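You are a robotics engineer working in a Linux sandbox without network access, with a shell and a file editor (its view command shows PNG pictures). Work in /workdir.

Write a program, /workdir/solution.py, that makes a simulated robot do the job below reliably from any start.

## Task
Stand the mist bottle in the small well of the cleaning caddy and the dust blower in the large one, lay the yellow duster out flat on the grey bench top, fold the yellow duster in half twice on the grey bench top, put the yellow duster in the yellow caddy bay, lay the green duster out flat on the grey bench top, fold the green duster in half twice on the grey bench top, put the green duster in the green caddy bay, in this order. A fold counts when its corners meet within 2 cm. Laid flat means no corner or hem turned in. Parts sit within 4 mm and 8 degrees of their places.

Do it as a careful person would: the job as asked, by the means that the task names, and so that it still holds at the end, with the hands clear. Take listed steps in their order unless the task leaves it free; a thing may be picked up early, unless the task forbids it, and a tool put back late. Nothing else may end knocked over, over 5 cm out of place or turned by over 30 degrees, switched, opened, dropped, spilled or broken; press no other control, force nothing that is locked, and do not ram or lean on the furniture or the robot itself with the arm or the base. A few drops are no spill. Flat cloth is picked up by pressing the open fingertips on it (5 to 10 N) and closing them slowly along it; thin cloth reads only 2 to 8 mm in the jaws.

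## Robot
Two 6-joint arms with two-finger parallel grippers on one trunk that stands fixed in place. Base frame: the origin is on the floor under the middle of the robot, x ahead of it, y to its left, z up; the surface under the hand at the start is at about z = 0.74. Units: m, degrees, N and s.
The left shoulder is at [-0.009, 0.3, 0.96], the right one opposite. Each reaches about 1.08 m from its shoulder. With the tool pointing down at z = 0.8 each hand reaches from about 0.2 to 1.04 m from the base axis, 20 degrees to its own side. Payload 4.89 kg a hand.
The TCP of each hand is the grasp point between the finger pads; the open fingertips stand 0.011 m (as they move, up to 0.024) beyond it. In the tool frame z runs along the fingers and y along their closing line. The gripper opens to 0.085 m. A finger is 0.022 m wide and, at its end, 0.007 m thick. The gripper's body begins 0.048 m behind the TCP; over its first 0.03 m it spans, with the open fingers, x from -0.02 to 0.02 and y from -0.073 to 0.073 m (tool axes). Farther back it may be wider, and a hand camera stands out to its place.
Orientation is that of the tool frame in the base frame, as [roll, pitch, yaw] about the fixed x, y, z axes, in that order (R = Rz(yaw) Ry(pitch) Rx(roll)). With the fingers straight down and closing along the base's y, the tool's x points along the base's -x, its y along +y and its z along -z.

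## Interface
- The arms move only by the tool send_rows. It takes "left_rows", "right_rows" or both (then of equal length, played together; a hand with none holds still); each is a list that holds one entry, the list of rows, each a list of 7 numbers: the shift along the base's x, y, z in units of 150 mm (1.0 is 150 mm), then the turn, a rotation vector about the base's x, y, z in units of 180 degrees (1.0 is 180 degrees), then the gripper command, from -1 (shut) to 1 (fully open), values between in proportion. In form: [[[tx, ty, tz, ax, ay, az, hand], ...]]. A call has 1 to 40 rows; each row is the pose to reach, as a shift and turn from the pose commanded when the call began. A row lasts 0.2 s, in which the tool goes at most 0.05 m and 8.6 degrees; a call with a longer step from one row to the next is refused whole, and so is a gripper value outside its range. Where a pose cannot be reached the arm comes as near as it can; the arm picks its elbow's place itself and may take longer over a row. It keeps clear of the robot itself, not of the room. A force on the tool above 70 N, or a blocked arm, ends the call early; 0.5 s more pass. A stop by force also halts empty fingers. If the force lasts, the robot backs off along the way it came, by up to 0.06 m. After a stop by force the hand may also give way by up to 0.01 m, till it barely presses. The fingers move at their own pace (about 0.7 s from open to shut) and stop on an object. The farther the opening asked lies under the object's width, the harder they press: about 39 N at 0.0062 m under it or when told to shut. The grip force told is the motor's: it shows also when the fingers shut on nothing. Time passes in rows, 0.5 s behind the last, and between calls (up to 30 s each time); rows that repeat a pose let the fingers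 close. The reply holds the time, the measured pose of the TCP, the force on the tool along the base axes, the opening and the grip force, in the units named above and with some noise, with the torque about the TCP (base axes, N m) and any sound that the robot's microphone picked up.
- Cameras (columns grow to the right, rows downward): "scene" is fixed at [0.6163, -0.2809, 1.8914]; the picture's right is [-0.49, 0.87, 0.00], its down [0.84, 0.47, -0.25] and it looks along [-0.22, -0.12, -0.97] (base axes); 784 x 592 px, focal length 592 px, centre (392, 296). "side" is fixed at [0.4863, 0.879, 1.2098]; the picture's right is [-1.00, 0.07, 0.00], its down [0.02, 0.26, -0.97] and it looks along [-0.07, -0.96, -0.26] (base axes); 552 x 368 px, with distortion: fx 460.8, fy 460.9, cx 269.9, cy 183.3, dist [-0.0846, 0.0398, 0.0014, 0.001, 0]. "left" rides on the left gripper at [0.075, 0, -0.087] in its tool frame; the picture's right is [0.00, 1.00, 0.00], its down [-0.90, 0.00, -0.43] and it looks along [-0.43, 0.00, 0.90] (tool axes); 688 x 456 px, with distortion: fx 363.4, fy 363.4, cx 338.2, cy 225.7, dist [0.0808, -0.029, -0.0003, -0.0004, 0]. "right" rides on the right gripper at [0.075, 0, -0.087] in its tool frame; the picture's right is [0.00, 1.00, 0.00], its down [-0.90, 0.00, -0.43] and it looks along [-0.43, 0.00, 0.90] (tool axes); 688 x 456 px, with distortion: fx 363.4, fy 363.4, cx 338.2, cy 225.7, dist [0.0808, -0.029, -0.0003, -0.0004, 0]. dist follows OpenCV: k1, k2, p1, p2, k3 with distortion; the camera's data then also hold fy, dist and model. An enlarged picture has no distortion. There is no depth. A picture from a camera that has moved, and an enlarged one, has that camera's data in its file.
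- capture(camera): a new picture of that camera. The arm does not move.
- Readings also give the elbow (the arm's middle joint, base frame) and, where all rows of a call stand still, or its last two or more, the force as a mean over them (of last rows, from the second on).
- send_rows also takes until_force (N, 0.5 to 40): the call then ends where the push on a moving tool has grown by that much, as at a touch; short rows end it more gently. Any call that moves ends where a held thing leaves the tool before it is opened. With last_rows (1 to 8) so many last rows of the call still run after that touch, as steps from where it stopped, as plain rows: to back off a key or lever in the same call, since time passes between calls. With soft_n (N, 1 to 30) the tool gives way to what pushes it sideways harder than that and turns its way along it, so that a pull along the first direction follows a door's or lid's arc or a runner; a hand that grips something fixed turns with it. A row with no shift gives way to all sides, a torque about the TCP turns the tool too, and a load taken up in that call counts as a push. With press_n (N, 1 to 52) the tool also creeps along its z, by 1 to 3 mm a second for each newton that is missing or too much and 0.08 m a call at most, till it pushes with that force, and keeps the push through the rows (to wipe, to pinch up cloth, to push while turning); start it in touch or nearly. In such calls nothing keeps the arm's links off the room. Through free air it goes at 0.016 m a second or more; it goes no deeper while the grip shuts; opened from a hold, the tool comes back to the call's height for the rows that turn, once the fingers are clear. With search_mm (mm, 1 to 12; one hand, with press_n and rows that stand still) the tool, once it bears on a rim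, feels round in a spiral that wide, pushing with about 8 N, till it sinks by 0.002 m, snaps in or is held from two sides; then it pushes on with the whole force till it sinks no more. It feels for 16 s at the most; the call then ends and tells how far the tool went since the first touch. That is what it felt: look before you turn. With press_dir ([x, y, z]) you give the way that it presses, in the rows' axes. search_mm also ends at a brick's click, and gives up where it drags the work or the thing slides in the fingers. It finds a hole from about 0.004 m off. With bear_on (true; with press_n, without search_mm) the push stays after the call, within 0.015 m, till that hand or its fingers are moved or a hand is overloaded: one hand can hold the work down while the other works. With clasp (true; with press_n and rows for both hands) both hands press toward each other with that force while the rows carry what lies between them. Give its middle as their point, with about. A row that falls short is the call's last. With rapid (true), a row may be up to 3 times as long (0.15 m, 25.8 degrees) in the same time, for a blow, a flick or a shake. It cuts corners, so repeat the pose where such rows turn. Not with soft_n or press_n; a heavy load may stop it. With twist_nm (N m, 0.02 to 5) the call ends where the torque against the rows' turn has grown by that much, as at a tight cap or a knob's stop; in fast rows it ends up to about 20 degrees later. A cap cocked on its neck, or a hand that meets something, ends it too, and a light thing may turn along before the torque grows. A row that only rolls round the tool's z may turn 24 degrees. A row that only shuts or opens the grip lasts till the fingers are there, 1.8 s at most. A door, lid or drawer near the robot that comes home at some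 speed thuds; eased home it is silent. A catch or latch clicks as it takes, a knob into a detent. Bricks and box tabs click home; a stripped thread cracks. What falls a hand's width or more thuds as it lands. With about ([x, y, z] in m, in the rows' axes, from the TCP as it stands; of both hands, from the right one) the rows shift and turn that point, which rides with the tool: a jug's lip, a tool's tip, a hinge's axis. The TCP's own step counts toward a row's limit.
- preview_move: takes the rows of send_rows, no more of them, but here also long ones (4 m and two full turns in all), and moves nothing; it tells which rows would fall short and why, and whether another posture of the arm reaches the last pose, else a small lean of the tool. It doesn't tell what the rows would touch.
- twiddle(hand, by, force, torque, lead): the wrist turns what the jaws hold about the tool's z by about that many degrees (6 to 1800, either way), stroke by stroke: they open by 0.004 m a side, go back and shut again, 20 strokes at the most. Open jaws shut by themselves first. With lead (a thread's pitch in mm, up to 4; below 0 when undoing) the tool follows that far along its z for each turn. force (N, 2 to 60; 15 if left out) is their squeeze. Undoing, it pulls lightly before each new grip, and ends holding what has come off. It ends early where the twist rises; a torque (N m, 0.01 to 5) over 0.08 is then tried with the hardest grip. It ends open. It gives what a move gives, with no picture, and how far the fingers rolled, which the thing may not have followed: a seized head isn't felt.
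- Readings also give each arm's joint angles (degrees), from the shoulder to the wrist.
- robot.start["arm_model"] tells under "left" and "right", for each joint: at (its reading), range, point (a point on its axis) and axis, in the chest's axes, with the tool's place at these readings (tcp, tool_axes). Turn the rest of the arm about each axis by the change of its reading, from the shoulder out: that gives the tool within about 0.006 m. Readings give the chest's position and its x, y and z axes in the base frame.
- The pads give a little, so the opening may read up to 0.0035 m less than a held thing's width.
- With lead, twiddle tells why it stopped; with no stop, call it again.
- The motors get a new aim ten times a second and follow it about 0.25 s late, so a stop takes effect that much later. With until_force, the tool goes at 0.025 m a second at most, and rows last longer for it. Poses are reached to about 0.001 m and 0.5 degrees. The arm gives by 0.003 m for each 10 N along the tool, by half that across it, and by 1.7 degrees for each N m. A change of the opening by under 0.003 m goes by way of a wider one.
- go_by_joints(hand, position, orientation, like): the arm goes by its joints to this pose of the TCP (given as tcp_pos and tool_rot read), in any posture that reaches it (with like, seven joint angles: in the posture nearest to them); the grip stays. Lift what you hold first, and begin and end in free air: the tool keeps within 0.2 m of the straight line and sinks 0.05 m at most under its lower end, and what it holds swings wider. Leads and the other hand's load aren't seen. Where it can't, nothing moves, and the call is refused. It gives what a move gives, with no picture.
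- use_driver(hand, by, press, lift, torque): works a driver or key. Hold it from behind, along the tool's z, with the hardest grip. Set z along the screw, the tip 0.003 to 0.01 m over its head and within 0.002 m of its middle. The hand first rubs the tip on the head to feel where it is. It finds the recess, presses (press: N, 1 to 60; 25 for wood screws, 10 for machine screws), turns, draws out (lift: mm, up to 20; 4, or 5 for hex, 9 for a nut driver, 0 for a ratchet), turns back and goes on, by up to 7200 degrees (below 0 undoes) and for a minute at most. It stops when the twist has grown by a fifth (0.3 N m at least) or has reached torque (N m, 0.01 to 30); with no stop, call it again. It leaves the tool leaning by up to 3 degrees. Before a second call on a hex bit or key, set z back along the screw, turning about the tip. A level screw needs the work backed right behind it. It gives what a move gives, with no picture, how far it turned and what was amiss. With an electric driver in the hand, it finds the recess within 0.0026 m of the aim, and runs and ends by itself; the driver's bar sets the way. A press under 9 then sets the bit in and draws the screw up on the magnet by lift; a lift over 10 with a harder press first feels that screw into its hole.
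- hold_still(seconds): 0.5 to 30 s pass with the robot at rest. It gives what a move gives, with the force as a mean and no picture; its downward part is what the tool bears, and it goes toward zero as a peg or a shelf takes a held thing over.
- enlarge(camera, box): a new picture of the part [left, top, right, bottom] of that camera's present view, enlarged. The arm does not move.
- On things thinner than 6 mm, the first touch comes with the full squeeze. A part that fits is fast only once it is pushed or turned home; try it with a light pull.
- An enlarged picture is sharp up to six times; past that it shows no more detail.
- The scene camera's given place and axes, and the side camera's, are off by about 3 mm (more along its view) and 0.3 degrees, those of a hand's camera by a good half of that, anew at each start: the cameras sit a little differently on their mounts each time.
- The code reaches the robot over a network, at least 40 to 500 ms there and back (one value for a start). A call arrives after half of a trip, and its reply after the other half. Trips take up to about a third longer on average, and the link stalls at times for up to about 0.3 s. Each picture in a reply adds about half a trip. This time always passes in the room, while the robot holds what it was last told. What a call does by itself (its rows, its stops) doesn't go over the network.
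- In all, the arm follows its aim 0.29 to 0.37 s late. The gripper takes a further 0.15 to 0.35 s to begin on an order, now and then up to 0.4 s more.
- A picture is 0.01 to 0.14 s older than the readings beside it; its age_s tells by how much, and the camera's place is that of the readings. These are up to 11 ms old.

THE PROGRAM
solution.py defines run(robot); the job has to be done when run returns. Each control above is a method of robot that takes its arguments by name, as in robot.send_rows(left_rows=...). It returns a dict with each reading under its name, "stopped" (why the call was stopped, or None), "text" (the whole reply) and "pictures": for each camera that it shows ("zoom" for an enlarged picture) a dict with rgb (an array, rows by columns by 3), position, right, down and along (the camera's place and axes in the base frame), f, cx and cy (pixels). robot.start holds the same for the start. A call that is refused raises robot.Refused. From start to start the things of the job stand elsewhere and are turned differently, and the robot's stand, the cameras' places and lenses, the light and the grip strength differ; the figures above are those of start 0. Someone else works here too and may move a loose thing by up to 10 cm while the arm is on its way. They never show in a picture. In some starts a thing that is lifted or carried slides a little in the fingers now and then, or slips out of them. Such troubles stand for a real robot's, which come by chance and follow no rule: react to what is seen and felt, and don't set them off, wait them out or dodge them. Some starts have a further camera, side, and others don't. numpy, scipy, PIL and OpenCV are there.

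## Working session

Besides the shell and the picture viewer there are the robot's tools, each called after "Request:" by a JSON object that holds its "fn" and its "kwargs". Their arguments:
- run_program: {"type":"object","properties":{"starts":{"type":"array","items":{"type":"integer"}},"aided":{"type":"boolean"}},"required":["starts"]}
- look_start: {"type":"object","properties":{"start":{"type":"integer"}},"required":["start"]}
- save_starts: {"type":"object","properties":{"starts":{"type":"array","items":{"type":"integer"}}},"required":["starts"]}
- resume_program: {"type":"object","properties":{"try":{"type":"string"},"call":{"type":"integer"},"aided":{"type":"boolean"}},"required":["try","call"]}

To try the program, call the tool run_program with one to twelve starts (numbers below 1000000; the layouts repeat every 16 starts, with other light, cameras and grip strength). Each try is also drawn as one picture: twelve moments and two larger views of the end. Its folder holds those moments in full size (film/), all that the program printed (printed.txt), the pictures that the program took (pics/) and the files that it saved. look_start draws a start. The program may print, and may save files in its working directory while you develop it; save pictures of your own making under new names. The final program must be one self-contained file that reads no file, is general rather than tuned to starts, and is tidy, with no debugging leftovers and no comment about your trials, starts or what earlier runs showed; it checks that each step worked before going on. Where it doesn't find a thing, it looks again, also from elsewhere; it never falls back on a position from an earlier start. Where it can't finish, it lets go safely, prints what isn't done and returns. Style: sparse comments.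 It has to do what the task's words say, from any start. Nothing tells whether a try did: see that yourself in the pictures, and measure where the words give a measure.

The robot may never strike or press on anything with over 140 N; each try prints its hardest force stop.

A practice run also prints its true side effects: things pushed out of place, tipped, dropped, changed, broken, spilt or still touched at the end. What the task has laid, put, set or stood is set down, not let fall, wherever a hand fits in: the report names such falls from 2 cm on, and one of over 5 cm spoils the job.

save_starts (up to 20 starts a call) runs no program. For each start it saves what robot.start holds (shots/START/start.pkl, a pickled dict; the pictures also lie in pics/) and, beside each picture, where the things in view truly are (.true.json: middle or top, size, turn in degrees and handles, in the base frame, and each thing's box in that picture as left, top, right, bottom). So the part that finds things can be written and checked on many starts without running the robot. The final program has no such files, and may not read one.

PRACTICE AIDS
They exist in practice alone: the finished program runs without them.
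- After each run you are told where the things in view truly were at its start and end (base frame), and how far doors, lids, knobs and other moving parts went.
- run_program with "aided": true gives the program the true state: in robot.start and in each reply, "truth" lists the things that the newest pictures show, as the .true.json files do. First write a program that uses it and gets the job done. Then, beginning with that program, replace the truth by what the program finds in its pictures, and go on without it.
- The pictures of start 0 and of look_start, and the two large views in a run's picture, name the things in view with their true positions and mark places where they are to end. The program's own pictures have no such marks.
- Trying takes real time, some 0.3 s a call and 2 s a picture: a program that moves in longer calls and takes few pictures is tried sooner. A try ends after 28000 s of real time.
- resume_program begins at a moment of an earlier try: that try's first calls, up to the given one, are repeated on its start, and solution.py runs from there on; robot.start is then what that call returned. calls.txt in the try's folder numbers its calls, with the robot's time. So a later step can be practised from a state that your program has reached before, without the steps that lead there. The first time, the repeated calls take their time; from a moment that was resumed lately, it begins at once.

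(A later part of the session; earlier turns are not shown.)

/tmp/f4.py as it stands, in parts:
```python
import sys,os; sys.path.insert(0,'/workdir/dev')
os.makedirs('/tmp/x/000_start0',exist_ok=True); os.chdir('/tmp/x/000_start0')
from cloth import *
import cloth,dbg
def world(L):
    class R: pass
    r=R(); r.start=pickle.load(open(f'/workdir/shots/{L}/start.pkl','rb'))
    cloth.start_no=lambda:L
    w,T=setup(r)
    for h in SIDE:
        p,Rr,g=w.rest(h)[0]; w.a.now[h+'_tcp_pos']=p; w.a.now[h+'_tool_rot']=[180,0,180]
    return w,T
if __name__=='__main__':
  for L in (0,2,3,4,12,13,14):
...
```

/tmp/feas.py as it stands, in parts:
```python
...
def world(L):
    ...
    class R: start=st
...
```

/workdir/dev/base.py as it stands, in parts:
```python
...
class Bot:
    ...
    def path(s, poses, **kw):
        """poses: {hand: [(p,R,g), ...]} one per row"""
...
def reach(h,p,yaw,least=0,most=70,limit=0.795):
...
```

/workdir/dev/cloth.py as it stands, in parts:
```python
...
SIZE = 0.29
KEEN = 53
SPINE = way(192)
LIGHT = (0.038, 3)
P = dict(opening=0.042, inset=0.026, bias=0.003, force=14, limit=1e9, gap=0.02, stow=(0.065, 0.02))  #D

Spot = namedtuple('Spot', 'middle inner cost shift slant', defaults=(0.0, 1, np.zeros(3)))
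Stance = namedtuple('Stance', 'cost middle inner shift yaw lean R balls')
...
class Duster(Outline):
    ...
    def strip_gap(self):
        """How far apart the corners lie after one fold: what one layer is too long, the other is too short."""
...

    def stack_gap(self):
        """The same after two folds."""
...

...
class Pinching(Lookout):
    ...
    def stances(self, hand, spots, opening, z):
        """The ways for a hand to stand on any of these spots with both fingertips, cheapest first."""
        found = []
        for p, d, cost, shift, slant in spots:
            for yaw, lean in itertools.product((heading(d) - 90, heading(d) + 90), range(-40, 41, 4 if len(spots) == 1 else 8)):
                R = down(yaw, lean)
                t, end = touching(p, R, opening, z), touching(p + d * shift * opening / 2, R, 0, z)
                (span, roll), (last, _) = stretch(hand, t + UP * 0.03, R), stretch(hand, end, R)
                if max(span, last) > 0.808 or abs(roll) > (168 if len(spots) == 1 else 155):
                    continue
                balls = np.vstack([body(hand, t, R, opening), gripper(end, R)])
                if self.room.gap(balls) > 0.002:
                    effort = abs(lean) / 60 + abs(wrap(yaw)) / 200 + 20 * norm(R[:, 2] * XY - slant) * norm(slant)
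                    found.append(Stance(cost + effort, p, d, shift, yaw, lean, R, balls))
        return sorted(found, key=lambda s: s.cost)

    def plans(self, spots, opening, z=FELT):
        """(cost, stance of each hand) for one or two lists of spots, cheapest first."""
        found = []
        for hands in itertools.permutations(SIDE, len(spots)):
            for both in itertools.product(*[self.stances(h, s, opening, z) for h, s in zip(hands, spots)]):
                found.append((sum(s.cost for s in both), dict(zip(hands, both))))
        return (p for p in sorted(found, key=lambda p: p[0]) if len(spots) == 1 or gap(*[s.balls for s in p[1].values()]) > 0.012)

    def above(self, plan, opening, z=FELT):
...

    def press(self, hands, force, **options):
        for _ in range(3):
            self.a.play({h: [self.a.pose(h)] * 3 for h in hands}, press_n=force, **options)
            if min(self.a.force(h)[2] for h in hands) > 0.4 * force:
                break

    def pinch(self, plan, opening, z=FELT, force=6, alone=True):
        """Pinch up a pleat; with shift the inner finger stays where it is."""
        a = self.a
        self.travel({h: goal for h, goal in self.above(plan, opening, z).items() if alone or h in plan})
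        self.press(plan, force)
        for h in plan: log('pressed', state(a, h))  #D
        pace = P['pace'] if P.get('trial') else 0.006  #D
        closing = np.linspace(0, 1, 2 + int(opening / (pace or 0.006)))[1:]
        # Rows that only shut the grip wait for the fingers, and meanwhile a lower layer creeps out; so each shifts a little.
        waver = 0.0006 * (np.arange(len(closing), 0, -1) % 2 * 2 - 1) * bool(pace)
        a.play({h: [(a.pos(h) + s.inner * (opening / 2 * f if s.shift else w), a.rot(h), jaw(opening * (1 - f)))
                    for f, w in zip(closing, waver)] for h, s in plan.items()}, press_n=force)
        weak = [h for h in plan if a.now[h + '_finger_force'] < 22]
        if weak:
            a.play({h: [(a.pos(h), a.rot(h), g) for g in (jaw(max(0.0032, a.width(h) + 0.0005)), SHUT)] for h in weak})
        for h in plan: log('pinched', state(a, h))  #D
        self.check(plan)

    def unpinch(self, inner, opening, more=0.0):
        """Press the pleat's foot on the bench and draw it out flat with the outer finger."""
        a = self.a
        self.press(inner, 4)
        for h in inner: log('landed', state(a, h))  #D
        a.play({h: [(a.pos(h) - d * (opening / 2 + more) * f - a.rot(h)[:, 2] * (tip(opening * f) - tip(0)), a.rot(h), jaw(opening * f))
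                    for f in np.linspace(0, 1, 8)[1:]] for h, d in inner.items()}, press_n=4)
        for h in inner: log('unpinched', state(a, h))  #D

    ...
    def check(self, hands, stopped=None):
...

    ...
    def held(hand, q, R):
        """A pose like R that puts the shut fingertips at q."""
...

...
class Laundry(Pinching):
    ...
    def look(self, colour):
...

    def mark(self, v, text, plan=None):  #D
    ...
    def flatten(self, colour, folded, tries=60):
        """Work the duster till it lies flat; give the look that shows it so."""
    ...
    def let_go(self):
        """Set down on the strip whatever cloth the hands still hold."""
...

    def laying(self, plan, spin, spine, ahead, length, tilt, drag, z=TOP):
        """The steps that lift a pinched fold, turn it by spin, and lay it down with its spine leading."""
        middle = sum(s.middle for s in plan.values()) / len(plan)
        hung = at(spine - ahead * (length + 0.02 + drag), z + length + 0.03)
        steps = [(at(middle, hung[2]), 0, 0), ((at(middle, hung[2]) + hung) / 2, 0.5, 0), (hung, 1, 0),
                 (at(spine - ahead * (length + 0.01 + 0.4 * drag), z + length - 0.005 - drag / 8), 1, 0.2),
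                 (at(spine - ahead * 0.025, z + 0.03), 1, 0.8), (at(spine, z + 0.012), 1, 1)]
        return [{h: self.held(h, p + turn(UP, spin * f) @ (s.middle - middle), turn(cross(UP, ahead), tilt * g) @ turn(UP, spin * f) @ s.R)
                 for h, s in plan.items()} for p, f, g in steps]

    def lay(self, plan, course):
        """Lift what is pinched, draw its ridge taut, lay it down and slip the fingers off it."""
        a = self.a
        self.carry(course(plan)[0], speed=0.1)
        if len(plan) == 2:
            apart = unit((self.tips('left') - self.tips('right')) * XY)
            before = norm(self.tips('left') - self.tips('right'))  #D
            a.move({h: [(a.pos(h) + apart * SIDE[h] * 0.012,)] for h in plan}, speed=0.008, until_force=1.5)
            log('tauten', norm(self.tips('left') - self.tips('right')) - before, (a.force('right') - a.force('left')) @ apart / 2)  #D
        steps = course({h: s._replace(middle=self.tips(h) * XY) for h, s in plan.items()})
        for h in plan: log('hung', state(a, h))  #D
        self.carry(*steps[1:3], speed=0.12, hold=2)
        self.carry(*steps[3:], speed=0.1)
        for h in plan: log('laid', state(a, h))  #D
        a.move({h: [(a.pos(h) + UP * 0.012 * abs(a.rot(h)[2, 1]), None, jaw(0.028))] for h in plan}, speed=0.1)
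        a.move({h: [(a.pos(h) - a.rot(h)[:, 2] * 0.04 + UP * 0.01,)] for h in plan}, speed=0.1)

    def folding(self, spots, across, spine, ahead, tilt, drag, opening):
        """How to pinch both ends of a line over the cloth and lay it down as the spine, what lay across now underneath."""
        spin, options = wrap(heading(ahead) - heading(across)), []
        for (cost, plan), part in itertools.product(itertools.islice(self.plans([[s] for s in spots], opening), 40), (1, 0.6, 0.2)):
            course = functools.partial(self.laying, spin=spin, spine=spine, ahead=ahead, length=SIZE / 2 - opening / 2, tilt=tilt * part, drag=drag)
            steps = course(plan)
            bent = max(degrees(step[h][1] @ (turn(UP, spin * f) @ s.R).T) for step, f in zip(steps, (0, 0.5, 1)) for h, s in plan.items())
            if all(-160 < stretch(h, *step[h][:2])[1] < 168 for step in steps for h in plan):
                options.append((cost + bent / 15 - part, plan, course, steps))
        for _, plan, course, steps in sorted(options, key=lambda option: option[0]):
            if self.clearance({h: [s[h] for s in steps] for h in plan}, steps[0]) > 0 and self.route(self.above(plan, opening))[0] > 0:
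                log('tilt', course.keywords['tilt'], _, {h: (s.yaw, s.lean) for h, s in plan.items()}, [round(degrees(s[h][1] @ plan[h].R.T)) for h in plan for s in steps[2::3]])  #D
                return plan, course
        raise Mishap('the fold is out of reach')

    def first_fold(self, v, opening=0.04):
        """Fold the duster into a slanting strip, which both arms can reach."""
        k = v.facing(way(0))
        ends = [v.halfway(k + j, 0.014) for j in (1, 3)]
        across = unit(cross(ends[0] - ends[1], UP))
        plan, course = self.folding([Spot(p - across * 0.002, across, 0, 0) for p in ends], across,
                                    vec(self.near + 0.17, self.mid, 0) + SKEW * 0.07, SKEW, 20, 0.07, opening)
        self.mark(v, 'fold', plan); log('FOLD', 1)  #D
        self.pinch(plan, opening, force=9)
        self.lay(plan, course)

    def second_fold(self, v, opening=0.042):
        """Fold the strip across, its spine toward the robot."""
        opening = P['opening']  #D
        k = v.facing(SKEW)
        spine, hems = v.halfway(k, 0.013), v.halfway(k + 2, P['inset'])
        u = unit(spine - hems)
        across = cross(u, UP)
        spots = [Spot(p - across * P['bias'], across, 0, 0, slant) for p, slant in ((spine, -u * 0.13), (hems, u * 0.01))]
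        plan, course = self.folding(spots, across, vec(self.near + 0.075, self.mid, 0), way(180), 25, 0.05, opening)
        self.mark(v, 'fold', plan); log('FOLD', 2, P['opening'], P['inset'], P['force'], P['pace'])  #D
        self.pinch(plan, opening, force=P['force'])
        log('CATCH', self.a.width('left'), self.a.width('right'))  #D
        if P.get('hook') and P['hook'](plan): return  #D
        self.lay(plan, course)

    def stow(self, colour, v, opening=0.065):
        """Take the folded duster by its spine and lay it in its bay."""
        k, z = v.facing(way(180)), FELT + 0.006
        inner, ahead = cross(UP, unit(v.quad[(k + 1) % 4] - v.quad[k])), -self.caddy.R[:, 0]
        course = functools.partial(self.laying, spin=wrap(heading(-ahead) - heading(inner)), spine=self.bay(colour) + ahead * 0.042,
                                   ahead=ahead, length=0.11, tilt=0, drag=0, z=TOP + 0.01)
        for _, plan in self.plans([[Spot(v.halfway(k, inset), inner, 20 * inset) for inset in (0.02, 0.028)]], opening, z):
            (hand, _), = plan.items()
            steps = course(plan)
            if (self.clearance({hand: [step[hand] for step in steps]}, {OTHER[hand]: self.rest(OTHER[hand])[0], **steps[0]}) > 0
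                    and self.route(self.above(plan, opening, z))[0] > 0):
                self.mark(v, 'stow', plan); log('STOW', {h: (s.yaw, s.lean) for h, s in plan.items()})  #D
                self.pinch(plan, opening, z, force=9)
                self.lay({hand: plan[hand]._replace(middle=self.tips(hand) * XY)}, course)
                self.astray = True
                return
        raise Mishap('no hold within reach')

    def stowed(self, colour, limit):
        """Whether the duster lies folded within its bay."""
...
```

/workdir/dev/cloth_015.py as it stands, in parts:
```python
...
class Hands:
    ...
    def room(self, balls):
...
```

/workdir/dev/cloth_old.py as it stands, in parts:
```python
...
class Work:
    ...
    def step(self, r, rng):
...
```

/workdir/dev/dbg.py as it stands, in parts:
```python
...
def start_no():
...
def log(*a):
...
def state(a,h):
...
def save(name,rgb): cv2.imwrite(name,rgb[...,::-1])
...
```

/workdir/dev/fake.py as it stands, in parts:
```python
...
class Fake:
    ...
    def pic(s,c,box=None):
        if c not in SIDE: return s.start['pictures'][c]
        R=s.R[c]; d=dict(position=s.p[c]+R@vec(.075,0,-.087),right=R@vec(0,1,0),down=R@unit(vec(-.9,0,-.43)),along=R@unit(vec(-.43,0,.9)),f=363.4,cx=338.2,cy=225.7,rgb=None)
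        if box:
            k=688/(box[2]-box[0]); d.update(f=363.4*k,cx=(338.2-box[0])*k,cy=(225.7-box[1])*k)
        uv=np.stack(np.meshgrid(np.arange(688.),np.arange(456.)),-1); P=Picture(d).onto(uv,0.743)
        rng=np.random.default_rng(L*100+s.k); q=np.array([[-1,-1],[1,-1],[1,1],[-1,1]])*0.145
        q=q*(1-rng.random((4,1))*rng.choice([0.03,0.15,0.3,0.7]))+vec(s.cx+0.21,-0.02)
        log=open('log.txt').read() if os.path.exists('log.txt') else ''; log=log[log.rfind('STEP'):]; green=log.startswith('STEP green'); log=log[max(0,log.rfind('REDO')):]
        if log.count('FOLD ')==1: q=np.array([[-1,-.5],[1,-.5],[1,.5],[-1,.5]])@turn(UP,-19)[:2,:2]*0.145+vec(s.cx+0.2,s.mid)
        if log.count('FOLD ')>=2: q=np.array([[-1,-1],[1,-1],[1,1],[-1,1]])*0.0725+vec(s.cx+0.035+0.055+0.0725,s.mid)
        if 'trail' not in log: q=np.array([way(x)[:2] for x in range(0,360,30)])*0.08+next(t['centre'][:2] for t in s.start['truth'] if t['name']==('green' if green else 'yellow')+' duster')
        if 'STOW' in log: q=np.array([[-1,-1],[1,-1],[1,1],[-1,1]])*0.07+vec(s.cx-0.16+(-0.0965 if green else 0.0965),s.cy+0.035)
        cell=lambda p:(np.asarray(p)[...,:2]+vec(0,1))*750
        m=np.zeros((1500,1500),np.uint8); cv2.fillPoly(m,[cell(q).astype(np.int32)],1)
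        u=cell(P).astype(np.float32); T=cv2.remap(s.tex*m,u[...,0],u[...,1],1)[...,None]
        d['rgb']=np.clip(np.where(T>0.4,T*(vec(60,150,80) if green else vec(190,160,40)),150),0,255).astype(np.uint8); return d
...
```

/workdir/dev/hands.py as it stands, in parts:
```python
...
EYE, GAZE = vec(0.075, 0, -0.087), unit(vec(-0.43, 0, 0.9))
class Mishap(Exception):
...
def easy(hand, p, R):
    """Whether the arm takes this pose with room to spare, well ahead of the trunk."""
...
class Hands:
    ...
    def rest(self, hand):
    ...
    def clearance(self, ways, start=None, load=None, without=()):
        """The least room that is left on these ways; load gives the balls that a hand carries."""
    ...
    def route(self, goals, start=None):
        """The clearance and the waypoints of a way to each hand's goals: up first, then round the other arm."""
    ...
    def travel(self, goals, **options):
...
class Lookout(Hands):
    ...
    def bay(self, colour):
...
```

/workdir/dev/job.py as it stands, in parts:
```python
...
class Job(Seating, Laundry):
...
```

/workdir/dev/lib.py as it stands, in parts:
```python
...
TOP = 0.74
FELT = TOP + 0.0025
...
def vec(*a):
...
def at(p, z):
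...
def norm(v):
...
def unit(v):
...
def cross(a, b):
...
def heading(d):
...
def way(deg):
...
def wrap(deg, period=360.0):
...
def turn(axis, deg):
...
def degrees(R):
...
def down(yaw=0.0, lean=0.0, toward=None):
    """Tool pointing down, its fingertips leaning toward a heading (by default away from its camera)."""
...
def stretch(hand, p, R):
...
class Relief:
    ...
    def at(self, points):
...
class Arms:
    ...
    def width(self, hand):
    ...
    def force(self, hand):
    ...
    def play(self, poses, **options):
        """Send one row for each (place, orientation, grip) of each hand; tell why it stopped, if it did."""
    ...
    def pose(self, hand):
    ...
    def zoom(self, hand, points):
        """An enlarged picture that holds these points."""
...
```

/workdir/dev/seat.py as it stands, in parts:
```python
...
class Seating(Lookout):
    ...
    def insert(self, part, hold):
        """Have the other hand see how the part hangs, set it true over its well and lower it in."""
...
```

```bash
cd /workdir; python3 - <<'EOF'
s=open('dev/cloth.py').read()
s=s.replace("""Spot = namedtuple('Spot', 'middle inner cost shift slant', defaults=(0.0, 1, np.zeros(3)))""","""Spot = namedtuple('Spot', 'middle inner cost shift upright', defaults=(0.0, 1, 1))""")
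s=s.replace("for p, d, cost, shift, slant in spots:","for p, d, cost, shift, upright in spots:")
s=s.replace('''effort = abs(lean) / 60 + abs(wrap(yaw)) / 200 + 20 * norm(R[:, 2] * XY - slant) * norm(slant)
                    found.append(Stance(cost + effort, p, d, shift, yaw, lean, R, balls))''','''found.append(Stance(cost + upright * abs(lean) / 60 + abs(wrap(yaw)) / 200, p, d, shift, yaw, lean, R, balls))''')
s=s.replace('''    def plans(self, spots, opening, z=FELT):
        """(cost, stance of each hand) for one or two lists of spots, cheapest first."""
        found = []
        for hands in itertools.permutations(SIDE, len(spots)):''','''    def plans(self, spots, opening, z=FELT, either=True):
        """(cost, stance of each hand) for one or two lists of spots, the first the left hand's unless either; cheapest first."""
        found = []
        for hands in itertools.permutations(SIDE, len(spots)) if either else [SIDE]:''')
i=s.index("    def press(self"); j=s.index("    def unpinch(")
s=s[:i]+'''    def press(self, hands, force, **options):
        for _ in range(4):
            self.a.play({h: [self.a.pose(h)] * 3 for h in hands}, press_n=force, **options)
            if min(self.a.force(h)[2] for h in hands) > (0.7 if force > 8 else 0.4) * force:
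                break

    def pinch(self, plan, opening, z=FELT, force=6):
        """Pinch up a pleat; with shift the inner finger stays where it is."""
        a = self.a
        self.travel(self.above(plan, opening, z))
        self.press(plan, force)
        for h in plan: log('pressed', state(a, h))  #D
        closing = np.linspace(0, 1, 2 + int(opening / 0.006))[1:]
        # A row that only shuts the grip waits for the fingers; with a slight shift in each they close in one go.
        waver = 0.0006 * (np.arange(len(closing), 0, -1) % 2 * 2 - 1)
        a.play({h: [(a.pos(h) + s.inner * (opening / 2 * f if s.shift else w), a.rot(h), jaw(opening * (1 - f)))
                    for f, w in zip(closing, waver)] for h, s in plan.items()}, press_n=force)
        for h in plan: log('closed', state(a, h))  #D
        weak = [h for h in plan if a.now[h + '_finger_force'] < 22]
        if weak:
            a.play({h: [(a.pos(h), a.rot(h), g) for g in (jaw(max(0.0032, a.width(h) + 0.0005)), SHUT)] for h in weak})
        for h in plan: log('pinched', state(a, h))  #D
        self.check(plan)

'''+s[j:]
i=s.index("    def laying(self"); j=s.index("    def lay(self")
s=s[:i]+'''    def laying(self, plan, spin, spine, ahead, length, tilt, drag, z=TOP):
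        """The steps that lift a pinched fold, turn it by spin, and lay it down with its spine leading."""
        middle = sum(s.middle for s in plan.values()) / len(plan)
        hung = at(spine - ahead * (length + 0.02 + drag), z + length + 0.03)
        lifted, steps = at(middle - vec(0.015, 0, 0), hung[2]), []
        for p, f, least in ((lifted, 0, 0), (lifted, 0.6, 0), (hung, 1, 0),
                            (at(spine - ahead * (length + 0.01 + 0.4 * drag), z + length - 0.005 - drag / 8), 1, 0.5 * tilt),
                            (at(spine - ahead * 0.025, z + 0.03), 1, tilt), (at(spine, z + 0.012), 1, tilt)):
            spun, ridge = turn(UP, spin * f), turn(UP, spin * (f - 1) + 90) @ ahead
            for angle in np.arange(least, least + 40, 2):
                poses = {h: (p + spun @ (s.middle - middle), turn(ridge, angle) @ spun @ s.R) for h, s in plan.items()}
                if all(stretch(h, q - R[:, 2] * tip(0), R)[0] < 0.806 for h, (q, R) in poses.items()):
                    break
            print('   ', round(angle), end='') if P.get('show') else 0  #D
            steps.append({h: self.held(h, *pose) for h, pose in poses.items()})
        print() if P.get('show') else 0  #D
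        return steps

'''+s[j:]
i=s.index("    def folding(self"); j=s.index("    def stow(self")
s=s[:i]+'''    def folding(self, spots, across, spine, ahead, tilt, drag, opening):
        """How to pinch both ends of a line over the cloth and lay it down as the spine, what lay across now underneath."""
        spin, options = wrap(heading(ahead) - heading(across)), []
        for (cost, plan), less in itertools.product(itertools.islice(self.plans([[s] for s in spots], opening, either=False), 16), (0, 8, 16, 24)):
            options.append((cost + less / 30, plan, functools.partial(
                self.laying, spin=spin, spine=spine, ahead=ahead, length=SIZE / 2 - opening / 2, tilt=tilt - less, drag=drag)))
        for _, plan, course in sorted(options, key=lambda option: option[0]):
            steps = course(plan)
            if (all(abs(stretch(h, *step[h][:2])[1]) < 170 for step in steps for h in plan)
                    and self.clearance({h: [s[h] for s in steps] for h in plan}, steps[0]) > 0
                    and self.route(self.above(plan, opening))[0] > 0):
                log('tilt', course.keywords['tilt'], _, {h: (s.yaw, s.lean) for h, s in plan.items()}, [round(degrees(s[h][1] @ plan[h].R.T)) for h in plan for s in steps[2::3]])  #D
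                return plan, course
        raise Mishap('the fold is out of reach')

    def first_fold(self, v, opening=0.04):
        """Fold the duster into a slightly slanting strip, whose middle both arms can reach."""
        k = v.facing(way(0))
        ends = [v.halfway(k + j, 0.014) for j in (1, 3)]
        across = unit(cross(UP, ends[0] - ends[1]))
        plan, course = self.folding([Spot(p - across * 0.002, across, 0, 0) for p in ends], across,
                                    vec(self.near + 0.05, self.mid + 0.05, 0), SPINE, 30, 0.07, opening)
        self.mark(v, 'fold', plan); log('FOLD', 1)  #D
        self.pinch(plan, opening, force=9)
        self.lay(plan, course)

    def second_fold(self, v, opening=0.042):
        """Fold the strip across, its spine toward the robot."""
        opening = P['opening']  #D
        k = v.facing(SPINE)
        spine, hems = v.halfway(k, 0.016), v.halfway(k + 2, P['inset'])
        across = cross(unit(spine - hems), UP)
        spots = [Spot(p - across * P['bias'], across, 0, 0, upright) for p, upright in ((hems, 3), (spine, 1))]
        plan, course = self.folding(spots, across, vec(self.near + 0.06, self.mid, 0), way(180), 26, 0.05, opening)
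        self.mark(v, 'fold', plan); log('FOLD', 2, P['opening'], P['inset'], P['force'])  #D
        self.pinch(plan, opening, force=P['force'])
        log('CATCH', self.a.width('left'), self.a.width('right'))  #D
        if P.get('hook') and P['hook'](plan): return  #D
        self.lay(plan, course)

'''+s[j:]
open('dev/cloth.py','w').write(s)
EOF
cat > /tmp/f3.py <<'EOF'
from feas import *
import time
class V:
    def __init__(s,q): s.quad=q
    def facing(s,d): return Duster.facing(s,d)
    def halfway(s,k,inset):
        a,b=s.quad[k%4],s.quad[(k+1)%4]; return (a+b)/2+cross(UP,unit(b-a))*inset
def rect(c,a,b,ang): return np.array([c+turn(UP,ang)@vec(x*a/2,y*b/2,0) for x,y in((1,1),(-1,1),(-1,-1),(1,-1))])
class Stop(Exception): pass
for L in map(int,sys.argv[1].split(',')):
    w=world(L); w.mark=lambda *a:0; w.pinch=lambda *a,**k:0
    def lay(plan,course):
        P['show']=1; print('  ',{h:(round(wrap(s.yaw)),s.lean) for h,s in plan.items()},'tilt',course.keywords['tilt'],end=' '); st=course(plan); P['show']=0
    w.lay=lay
    print(L,w.near)
    for name,q in [('1',rect(vec(w.near+0.17+dx,w.mid+dy,0),.29,.29,ang)) for dx,dy,ang in((0,0,0),(0.02,0.03,-12),(0.02,-0.03,12))]+[('2',rect(vec(w.near+0.05+dx,w.mid+0.05,0)+way(ang)*0.0735,.147,.29,ang)) for dx,ang in((0,12),(0.015,6),(-0.01,18))]:
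        t=time.time()
        try: (w.first_fold if name=='1' else w.second_fold)(V(q))
        except Mishap as e: print('   ',name,e)
EOF
cd /tmp; time python3 f3.py 0,1,3,13
```

```text
0 0.680600226535595
    1 the fold is out of reach
    1 the fold is out of reach
    1 the fold is out of reach
   {'left': (12, -4), 'right': (12, 40)} tilt 26     0    0    12    13    26    26
   {'left': (6, -4), 'right': (6, 40)} tilt 26     0    0    12    13    26    26
   {'left': (18, -4), 'right': (18, 40)} tilt 26     0    0    12    13    26    26
1 0.6313002930220553
   {'left': (90, 0), 'right': (90, 0)} tilt 30     0    0    12    15    30    30
   {'left': (78, 0), 'right': (78, 0)} tilt 30     0    0    12    15    30    30
   {'left': (-78, 0), 'right': (-78, 0)} tilt 30     0    0    12    15    30    30
   {'left': (12, -4), 'right': (12, 40)} tilt 26     0    0    2    13    26    26
   {'left': (6, -4), 'right': (6, 40)} tilt 26     0    0    2    13    26    26
   {'left': (18, -4), 'right': (18, 40)} tilt 26     0    0    2    13    26    26
3 0.6822949090694946
    1 the fold is out of reach
    1 the fold is out of reach
    1 the fold is out of reach
   {'left': (12, -4), 'right': (12, 40)} tilt 26     0    0    18    13    26    26
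   {'left': (-174, 0), 'right': (6, 28)} tilt 26     2    0    20    13    26    26
   {'left': (18, -4), 'right': (18, 40)} tilt 26     0    0    18    13    26    26
13 0.6818212426822785
    1 the fold is out of reach
    1 the fold is out of reach
    1 the fold is out of reach
   {'left': (12, -4), 'right': (12, 40)} tilt 26     0    0    18    13    26    26
   {'left': (-174, 0), 'right': (6, 28)} tilt 26     2    0    20    13    26    26
   {'left': (18, -4), 'right': (18, 40)} tilt 26     0    0    18    13    26    26
real	0m36.719s
user	0m35.946s
sys	0m0.459s
```

```bash
cd /workdir; python3 - <<'EOF'
s=open('dev/cloth.py').read()
s=s.replace("cost + upright * abs(lean) / 60 + abs(wrap(yaw)) / 200,","cost + upright * abs(lean) / 60 + abs(wrap(yaw)) / (200 if len(spots) > 1 else 1000),")
s=s.replace('''                return plan, course
        raise Mishap('the fold is out''','''                return plan, course
            if P.get('why'): print({h: (round(s.yaw), s.lean) for h, s in plan.items()}, [round(stretch(h, *step[h][:2])[1]) for h in plan for step in steps], self.clearance({h: [s[h] for s in steps] for h in plan}, steps[0]), self.why())  #D
        raise Mishap('the fold is out''')
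open('dev/cloth.py','w').write(s)
EOF
cd /tmp; sed 's/^class Stop.*/P["why"]=1/' f3.py > f4.py; python3 f4.py 0 2>&1 | cut -c1-260 | sed -n '1,8p;$p'
```

```text
0 0.680600226535595
{'left': (90, 0), 'right': (90, 0)} [101, 109, 107, 108, 112, 113, -79, -86, -87, -86, -86, -86] -0.01630349752923329 (np.float64(-0.01630349752923329), 9, array([0.71623381, 0.18087294, 0.79051174]), array([ 0.77070668, -0.07540173,  0.79051174]))
{'left': (90, 0), 'right': (270, 0)} [101, 109, 107, 108, 112, 113, 101, 94, 93, 94, 94, 94] -0.01630349752923329 (np.float64(-0.01630349752923329), 9, array([0.71623381, 0.18087294, 0.79051174]), array([ 0.77070668, -0.07540173,  0.79051174]))
{'left': (270, 0), 'right': (90, 0)} [-79, -71, -73, -72, -68, -67, -79, -86, -87, -86, -86, -86] -0.01630349752923329 (np.float64(-0.01630349752923329), 4, array([0.71623381, 0.18087294, 0.79051174]), array([ 0.77070668, -0.07540173,  0.79051174]))
{'left': (270, 0), 'right': (270, 0)} [-79, -71, -73, -72, -68, -67, 101, 94, 93, 94, 94, 94] -0.01630349752923329 (np.float64(-0.01630349752923329), 4, array([0.71623381, 0.18087294, 0.79051174]), array([ 0.77070668, -0.07540173,  0.79051174]))
{'left': (90, 0), 'right': (90, -4)} [101, 109, 107, 108, 112, 113, -78, -85, -86, -85, -84, -84] -0.01630349752923329 (np.float64(-0.01630349752923329), 9, array([0.71623381, 0.18087294, 0.79051174]), array([ 0.77039139, -0.07377966,  0.79046177]))
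{'left': (90, 0), 'right': (90, 4)} [101, 109, 107, 108, 112, 113, -80, -88, -88, -88, -87, -87] -0.01630349752923329 (np.float64(-0.01630349752923329), 9, array([0.71623381, 0.18087294, 0.79051174]), array([ 0.7710784 , -0.0770118 ,  0.79046177]))
{'left': (90, 0), 'right': (270, -4)} [101, 109, 107, 108, 112, 113, 100, 92, 92, 92, 93, 93] -0.01630349752923329 (np.float64(-0.01630349752923329), 9, array([0.71623381, 0.18087294, 0.79051174]), array([ 0.7710784 , -0.0770118 ,  0.79046177]))
   {'left': (-162, 0), 'right': (18, 24)} tilt 26     0    0    14    13    26    26
```

```bash
cd /workdir; grep -n "BASKET" dev/sight.py | head -3; cat > /tmp/f2.py <<'EOF'
from feas import *
for L in (0,3,5,13,14,1):
    w=world(L); out=[]
    b=w.room['basket'][0]; print('basket',np.round(b,3))
    for skew,dx,dy in ((12,.05,0.0),(12,.05,0.02),(8,.045,0.0),(8,.045,0.02),(4,.035,0.02),(0,.03,0.02),(-6,.04,0.03),(12,.065,0.0)):
        u=way(180+skew); sp=vec(w.near+dx,w.mid+dy,0)
        spine,hems=sp-u*0.016,sp-u*(0.145-0.026); across=cross(u,UP)
        got=list(itertools.islice(w.plans([[Spot(hems,across,0,0,3)],[Spot(spine,across,0,0)]],0.042,either=False),1))
        out.append([(round(wrap(p['left'].yaw)),p['left'].lean,round(wrap(p['right'].yaw)),p['right'].lean) for k,p in got])
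    print(L,round(w.near,3),round(w.mid,3),*out)
EOF
cd /tmp; python3 f2.py
```

```text
7:BASKET, BASKET_TOP = (0.44, 0.28), TOP + 0.07
230:    return locate([(overhead(pictures, BASKET_TOP, ridges), border(vec(0, 0, 0), np.subtract(BASKET, 0.004), 0.025))], range(-90, 90, 3))
238:        mask &= np.linalg.norm(points - basket, axis=2) > BASKET[0] / 2
basket [0.508 0.33  0.23  0.15  1.    0.    0.815 0.   ]
0 0.681 0.0 [(-168, 0, 12, 28)] [(-168, 0, 12, 28)] [(-172, 0, 8, 28)] [(-172, 0, 8, 28)] [(-176, 0, 4, 32)] [(-180, 0, 0, 32)] [(174, 0, -6, 32)] [(-168, 0, 12, 28)]
basket [ 0.51   0.28   0.23   0.15   1.    -0.     0.815  0.   ]
3 0.682 -0.049 [(-168, 0, 12, 24)] [(-168, 0, 12, 28)] [(-172, 0, 8, 28)] [(-172, 0, 8, 28)] [(-176, 0, 4, 28)] [(-180, 0, 0, 32)] [(174, 0, -6, 32)] [(-168, -4, 12, 32)]
basket [0.508 0.332 0.23  0.15  1.    0.    0.815 0.   ]
5 0.681 0.0 [(-168, 0, 12, 28)] [(-168, 0, 12, 28)] [(-172, 0, 8, 28)] [(-172, 0, 8, 28)] [(-176, 0, 4, 32)] [(-180, 0, 0, 32)] [(174, 0, -6, 32)] [(-168, 0, 12, 28)]
basket [0.508 0.278 0.23  0.15  1.    0.003 0.815 0.   ]
13 0.682 -0.051 [(-168, 0, 12, 24)] [(-168, 0, 12, 28)] [(-172, 0, 8, 28)] [(-172, 0, 8, 28)] [(-176, 0, 4, 28)] [(-180, 0, 0, 32)] [(174, 0, -6, 32)] [(-168, -4, 12, 28)]
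basket [0.508 0.328 0.23  0.15  1.    0.    0.815 0.   ]
14 0.682 -0.001 [(-168, 0, 12, 28)] [(-168, 0, 12, 28)] [(-172, 0, 8, 28)] [(-172, 0, 8, 28)] [(-176, 0, 4, 32)] [(-180, 0, 0, 32)] [(174, 0, -6, 32)] [(-168, 0, 12, 28)]
basket [0.458 0.382 0.23  0.15  1.    0.    0.815 0.   ]
1 0.631 0.0 [(-168, 0, 12, 28)] [(-168, 0, 12, 28)] [(-172, 0, 8, 28)] [(-172, 0, 8, 28)] [(-176, 0, 4, 28)] [(-180, 0, 0, 32)] [(174, 0, -6, 32)] [(-168, 0, 12, 28)]
```

```bash
cd /workdir; sed -i 's/vec(self.near + 0.05, self.mid + 0.05, 0), SPINE/vec(self.near + 0.05, self.mid, 0), SPINE/; s/^SPINE = way(192)/SPINE = way(190)/' dev/cloth.py; cd /tmp; sed -i 's/w.mid+0.05,0)/w.mid,0)/; s/((0,12),(0.015,6),(-0.01,18))/((0,10),(0.02,4),(-0.01,16))/' f3.py; time python3 f3.py 0,1,3,13,6,9
```

```text
0 0.680600226535595
   {'left': (90, 0), 'right': (90, 0)} tilt 30     0    0    16    15    30    30
   {'left': (78, 0), 'right': (78, 0)} tilt 30     0    0    16    15    30    30
   {'left': (102, 0), 'right': (-78, 0)} tilt 30     0    0    16    15    30    30
   {'left': (-170, 0), 'right': (10, 28)} tilt 26     0    0    14    13    26    26
   {'left': (-176, 0), 'right': (4, 28)} tilt 26     4    0    14    13    26    26
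   {'left': (-164, 0), 'right': (16, 24)} tilt 26     0    0    14    13    26    26
1 0.6313002930220553
   {'left': (90, 0), 'right': (90, 0)} tilt 30     0    0    6    15    30    30
   {'left': (78, 0), 'right': (78, 0)} tilt 30     0    0    6    15    30    30
   {'left': (-78, 0), 'right': (-78, 0)} tilt 30     0    0    6    15    30    30
   {'left': (-170, 0), 'right': (10, 28)} tilt 26     0    0    4    13    26    26
   {'left': (-176, 0), 'right': (4, 28)} tilt 26     0    0    4    13    26    26
   {'left': (-164, 0), 'right': (16, 24)} tilt 26     0    0    4    13    26    26
3 0.6822949090694946
   {'left': (90, 0), 'right': (90, 0)} tilt 30     0    0    12    15    30    30
   {'left': (78, 0), 'right': (78, 0)} tilt 30     0    0    12    15    30    30
   {'left': (102, 0), 'right': (-78, 0)} tilt 30     0    0    12    15    30    30
   {'left': (-170, 0), 'right': (10, 28)} tilt 26     4    0    20    13    26    26
   {'left': (-176, -8), 'right': (4, 36)} tilt 26     0    0    24    13    26    26
   {'left': (-164, 0), 'right': (16, 24)} tilt 26     0    0    20    13    26    26
13 0.6818212426822785
   {'left': (90, 0), 'right': (90, 0)} tilt 30     0    0    12    15    30    30
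   {'left': (78, 0), 'right': (78, 0)} tilt 30     0    0    12    15    30    30
   {'left': (102, 0), 'right': (-78, 0)} tilt 30     0    0    12    15    30    30
   {'left': (-170, 0), 'right': (10, 28)} tilt 26     4    0    20    13    26    26
   {'left': (-176, -8), 'right': (4, 36)} tilt 26     0    0    24    13    26    26
   {'left': (-164, 0), 'right': (16, 24)} tilt 26     0    0    20    13    26    26
6 0.6308861897829914
   {'left': (90, 0), 'right': (90, 0)} tilt 30     0    0    6    15    30    30
   {'left': (78, 0), 'right': (78, 0)} tilt 30     0    0    6    15    30    30
   {'left': (-78, 0), 'right': (-78, 0)} tilt 30     0    0    6    15    30    30
   {'left': (-170, 0), 'right': (10, 28)} tilt 26     0    0    4    13    26    26
   {'left': (-176, 0), 'right': (4, 28)} tilt 26     0    0    4    13    26    26
   {'left': (-164, 0), 'right': (16, 24)} tilt 26     0    0    4    13    26    26
9 0.6824000129719957
   {'left': (90, 0), 'right': (90, 0)} tilt 30     0    0    16    15    30    30
   {'left': (78, 0), 'right': (78, 0)} tilt 30     0    0    16    15    30    30
   {'left': (-78, 0), 'right': (-78, 0)} tilt 30     0    0    16    15    30    30
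   {'left': (-170, 0), 'right': (10, 28)} tilt 26     0    0    14    13    26    26
   {'left': (-176, 0), 'right': (4, 28)} tilt 26     4    0    14    13    26    26
   {'left': (-164, 0), 'right': (16, 24)} tilt 26     0    0    14    13    26    26
real	0m10.353s
user	0m10.125s
sys	0m0.399s
```

```bash
cd /workdir; python3 - <<'EOF'
s=open('dev/cloth.py').read()
s=s.replace("weak = [h for h in plan if a.now[h + '_finger_force'] < 22]","weak = [h for h in plan if a.now[h + '_finger_force'] < 22 or a.width(h) > 0.007]")
s=s.replace('''        k, z = v.facing(way(180)), FELT + 0.006
''','''        k, z = v.facing(way(180)), FELT + 0.006
        opening, least = P['stow']  #D
''')
s=s.replace("for inset in (0.02, 0.028)]], opening, z):","for inset in (least, least + 0.008)]], opening, z):")
s=s.replace("ahead=ahead, length=0.11, tilt=0","ahead=ahead, length=SIZE / 2 - least - opening / 4, tilt=0")
s=s.replace("log('STOW', {h","log('STOW', P['stow'], {h")
open('dev/cloth.py','w').write(s)
EOF
grep -n "def stow" -A22 dev/cloth.py | head -24
cat > solution.py <<'EOF'
import sys; sys.path.insert(0,'/workdir/dev')
from job import *
def shot(a,h,name,c,half):
    p=a.zoom(h,[c+vec(x,y,0)*half for x in(-1,1) for y in(-1,1)]); save(name+'.png',p.rgb); pickle.dump(p.data,open(name+'.pkl','wb'))
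def aim(target,dist,yaw,pitch):
    R=down(yaw,pitch-25.5)
    return target-R@GAZE*dist-R@EYE,R,1.0
def close(w,name,c,pitches,yaws=(-90,-70,-110,-50),half=0.045):
    for pitch,yaw in itertools.product(pitches,yaws):
        goal={'left':[aim(c,0.25,yaw,pitch)],'right':w.rest('right')}
        if easy('left',*goal['left'][0][:2]) and w.route(goal)[0]>0:
            w.travel(goal,hold=2); return shot(w.a,'left',f'{name}{w.n:02d}',c,half)
    log('noview')
@guarded
def run(robot):
    w=Job(Arms(robot)); a=w.a; S=start_no(); colour='yellow'; P['limit']=2400; log('STEP',colour); fake=os.environ.get('FAKE')
    for n in range(1 if fake else 9):
        if time.time()-T0>P['limit']-400: return
        v=w.flatten(colour,n>0)
        if not v: return
        try:
            w.first_fold(v); v=w.look(colour)
            close(w,'E',at(v.quad[v.facing(way(90))],TOP)+vec(-0.01,-0.008,0),(60,50,40))
            if v.strip_gap()>0.04: log('REDO'); continue
            w.second_fold(v); v=w.look(colour); c=at(v.quad[v.facing(way(90))],TOP)+vec(-0.01,-0.008,0)
            close(w,'F',c,(60,50,40))
            if v.stack_gap()<0.04:
                P['stow']=((0.065,0.02),(0.045,0.012))[(S+n)%2]
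                w.stow(colour,v); w.stowed(colour,0.02)
                close(w,'G',w.bay(colour)+vec(0.06,0.06,0),(28,22,35))
        except Mishap as e: log('MISHAP',e); w.let_go()
EOF
sed -i 's/turn(UP,-19)\[:2,:2\]\*0.145+vec(s.cx+0.2,s.mid)/turn(UP,80)[:2,:2]*0.145+vec(s.cx+0.035+0.1225,s.mid+0.012)/' dev/fake.py; python3 dev/fake.py 0; python3 dev/fake.py 3;  grep -E "FOLD|tilt|STOW|noview|MISH|REDO|INBAY" /tmp/fake/000_start{0,3}/log.txt | cut -c1-200
```

```text
638:    def stow(self, colour, v, opening=0.065):
639-        """Take the folded duster by its spine and lay it in its bay."""
640-        k, z = v.facing(way(180)), FELT + 0.006
641-        opening, least = P['stow']  #D
642-        inner, ahead = cross(UP, unit(v.quad[(k + 1) % 4] - v.quad[k])), -self.caddy.R[:, 0]
643-        course = functools.partial(self.laying, spin=wrap(heading(-ahead) - heading(inner)), spine=self.bay(colour) + ahead * 0.042,
644-                                   ahead=ahead, length=SIZE / 2 - least - opening / 4, tilt=0, drag=0, z=TOP + 0.01)
645-        for _, plan in self.plans([[Spot(v.halfway(k, inset), inner, 20 * inset) for inset in (least, least + 0.008)]], opening, z):
646-            (hand, _), = plan.items()
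647-            steps = course(plan)
648-            if (self.clearance({hand: [step[hand] for step in steps]}, {OTHER[hand]: self.rest(OTHER[hand])[0], **steps[0]}) > 0
649-                    and self.route(self.above(plan, opening, z))[0] > 0):
650-                self.mark(v, 'stow', plan); log('STOW', P['stow'], {h: (s.yaw, s.lean) for h, s in plan.items()})  #D
651-                self.pinch(plan, opening, z, force=9)
652-                self.lay({hand: plan[hand]._replace(middle=self.tips(hand) * XY)}, course)
653-                self.astray = True
654-                return
655-        raise Mishap('no hold within reach')
656-
657:    def stowed(self, colour, limit):
658-        """Whether the duster lies folded within its bay."""
659-        self.watch_caddy()
660-        middle = self.bay(colour)
661-        v = self.survey(colour, middle[:2] - 0.13, middle[:2] + 0.13)
ok 0 209
ok 3 179
/tmp/fake/000_start0/log.txt:[106|15|c61] tilt 30 0.18 {left:(-269.3 0) right:(-89.26 0)} (18 31 18 31)
/tmp/fake/000_start0/log.txt:[106|15|c61] FOLD 1
/tmp/fake/000_start0/log.txt:[139|19|c79] tilt 26 0.6467 {left:(191.6 0) right:(11.65 28)} (79 82 79 82)
/tmp/fake/000_start0/log.txt:[139|19|c79] FOLD 2 0.042 0.026 14
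/tmp/fake/000_start0/log.txt:[174|21|c97] STOW (0.065 0.02) {left:(89.99 0)}
/tmp/fake/000_start0/log.txt:[206|22|c114] INBAY 0 0 [0.001,0.001]
/tmp/fake/000_start3/log.txt:[76|16|c43] tilt 30 0.1795 {left:(-89.74 0) right:(-89.74 0)} (15 32 15 32)
/tmp/fake/000_start3/log.txt:[76|16|c43] FOLD 1
/tmp/fake/000_start3/log.txt:[109|19|c61] tilt 26 0.6467 {left:(191.6 0) right:(11.59 28)} (81 82 81 82)
/tmp/fake/000_start3/log.txt:[109|19|c61] FOLD 2 0.042 0.026 14
/tmp/fake/000_start3/log.txt:[144|21|c79] STOW (0.045 0.012) {left:(89.99 0)}
/tmp/fake/000_start3/log.txt:[175|22|c96] INBAY 0 0 [-0.,0.001]
```

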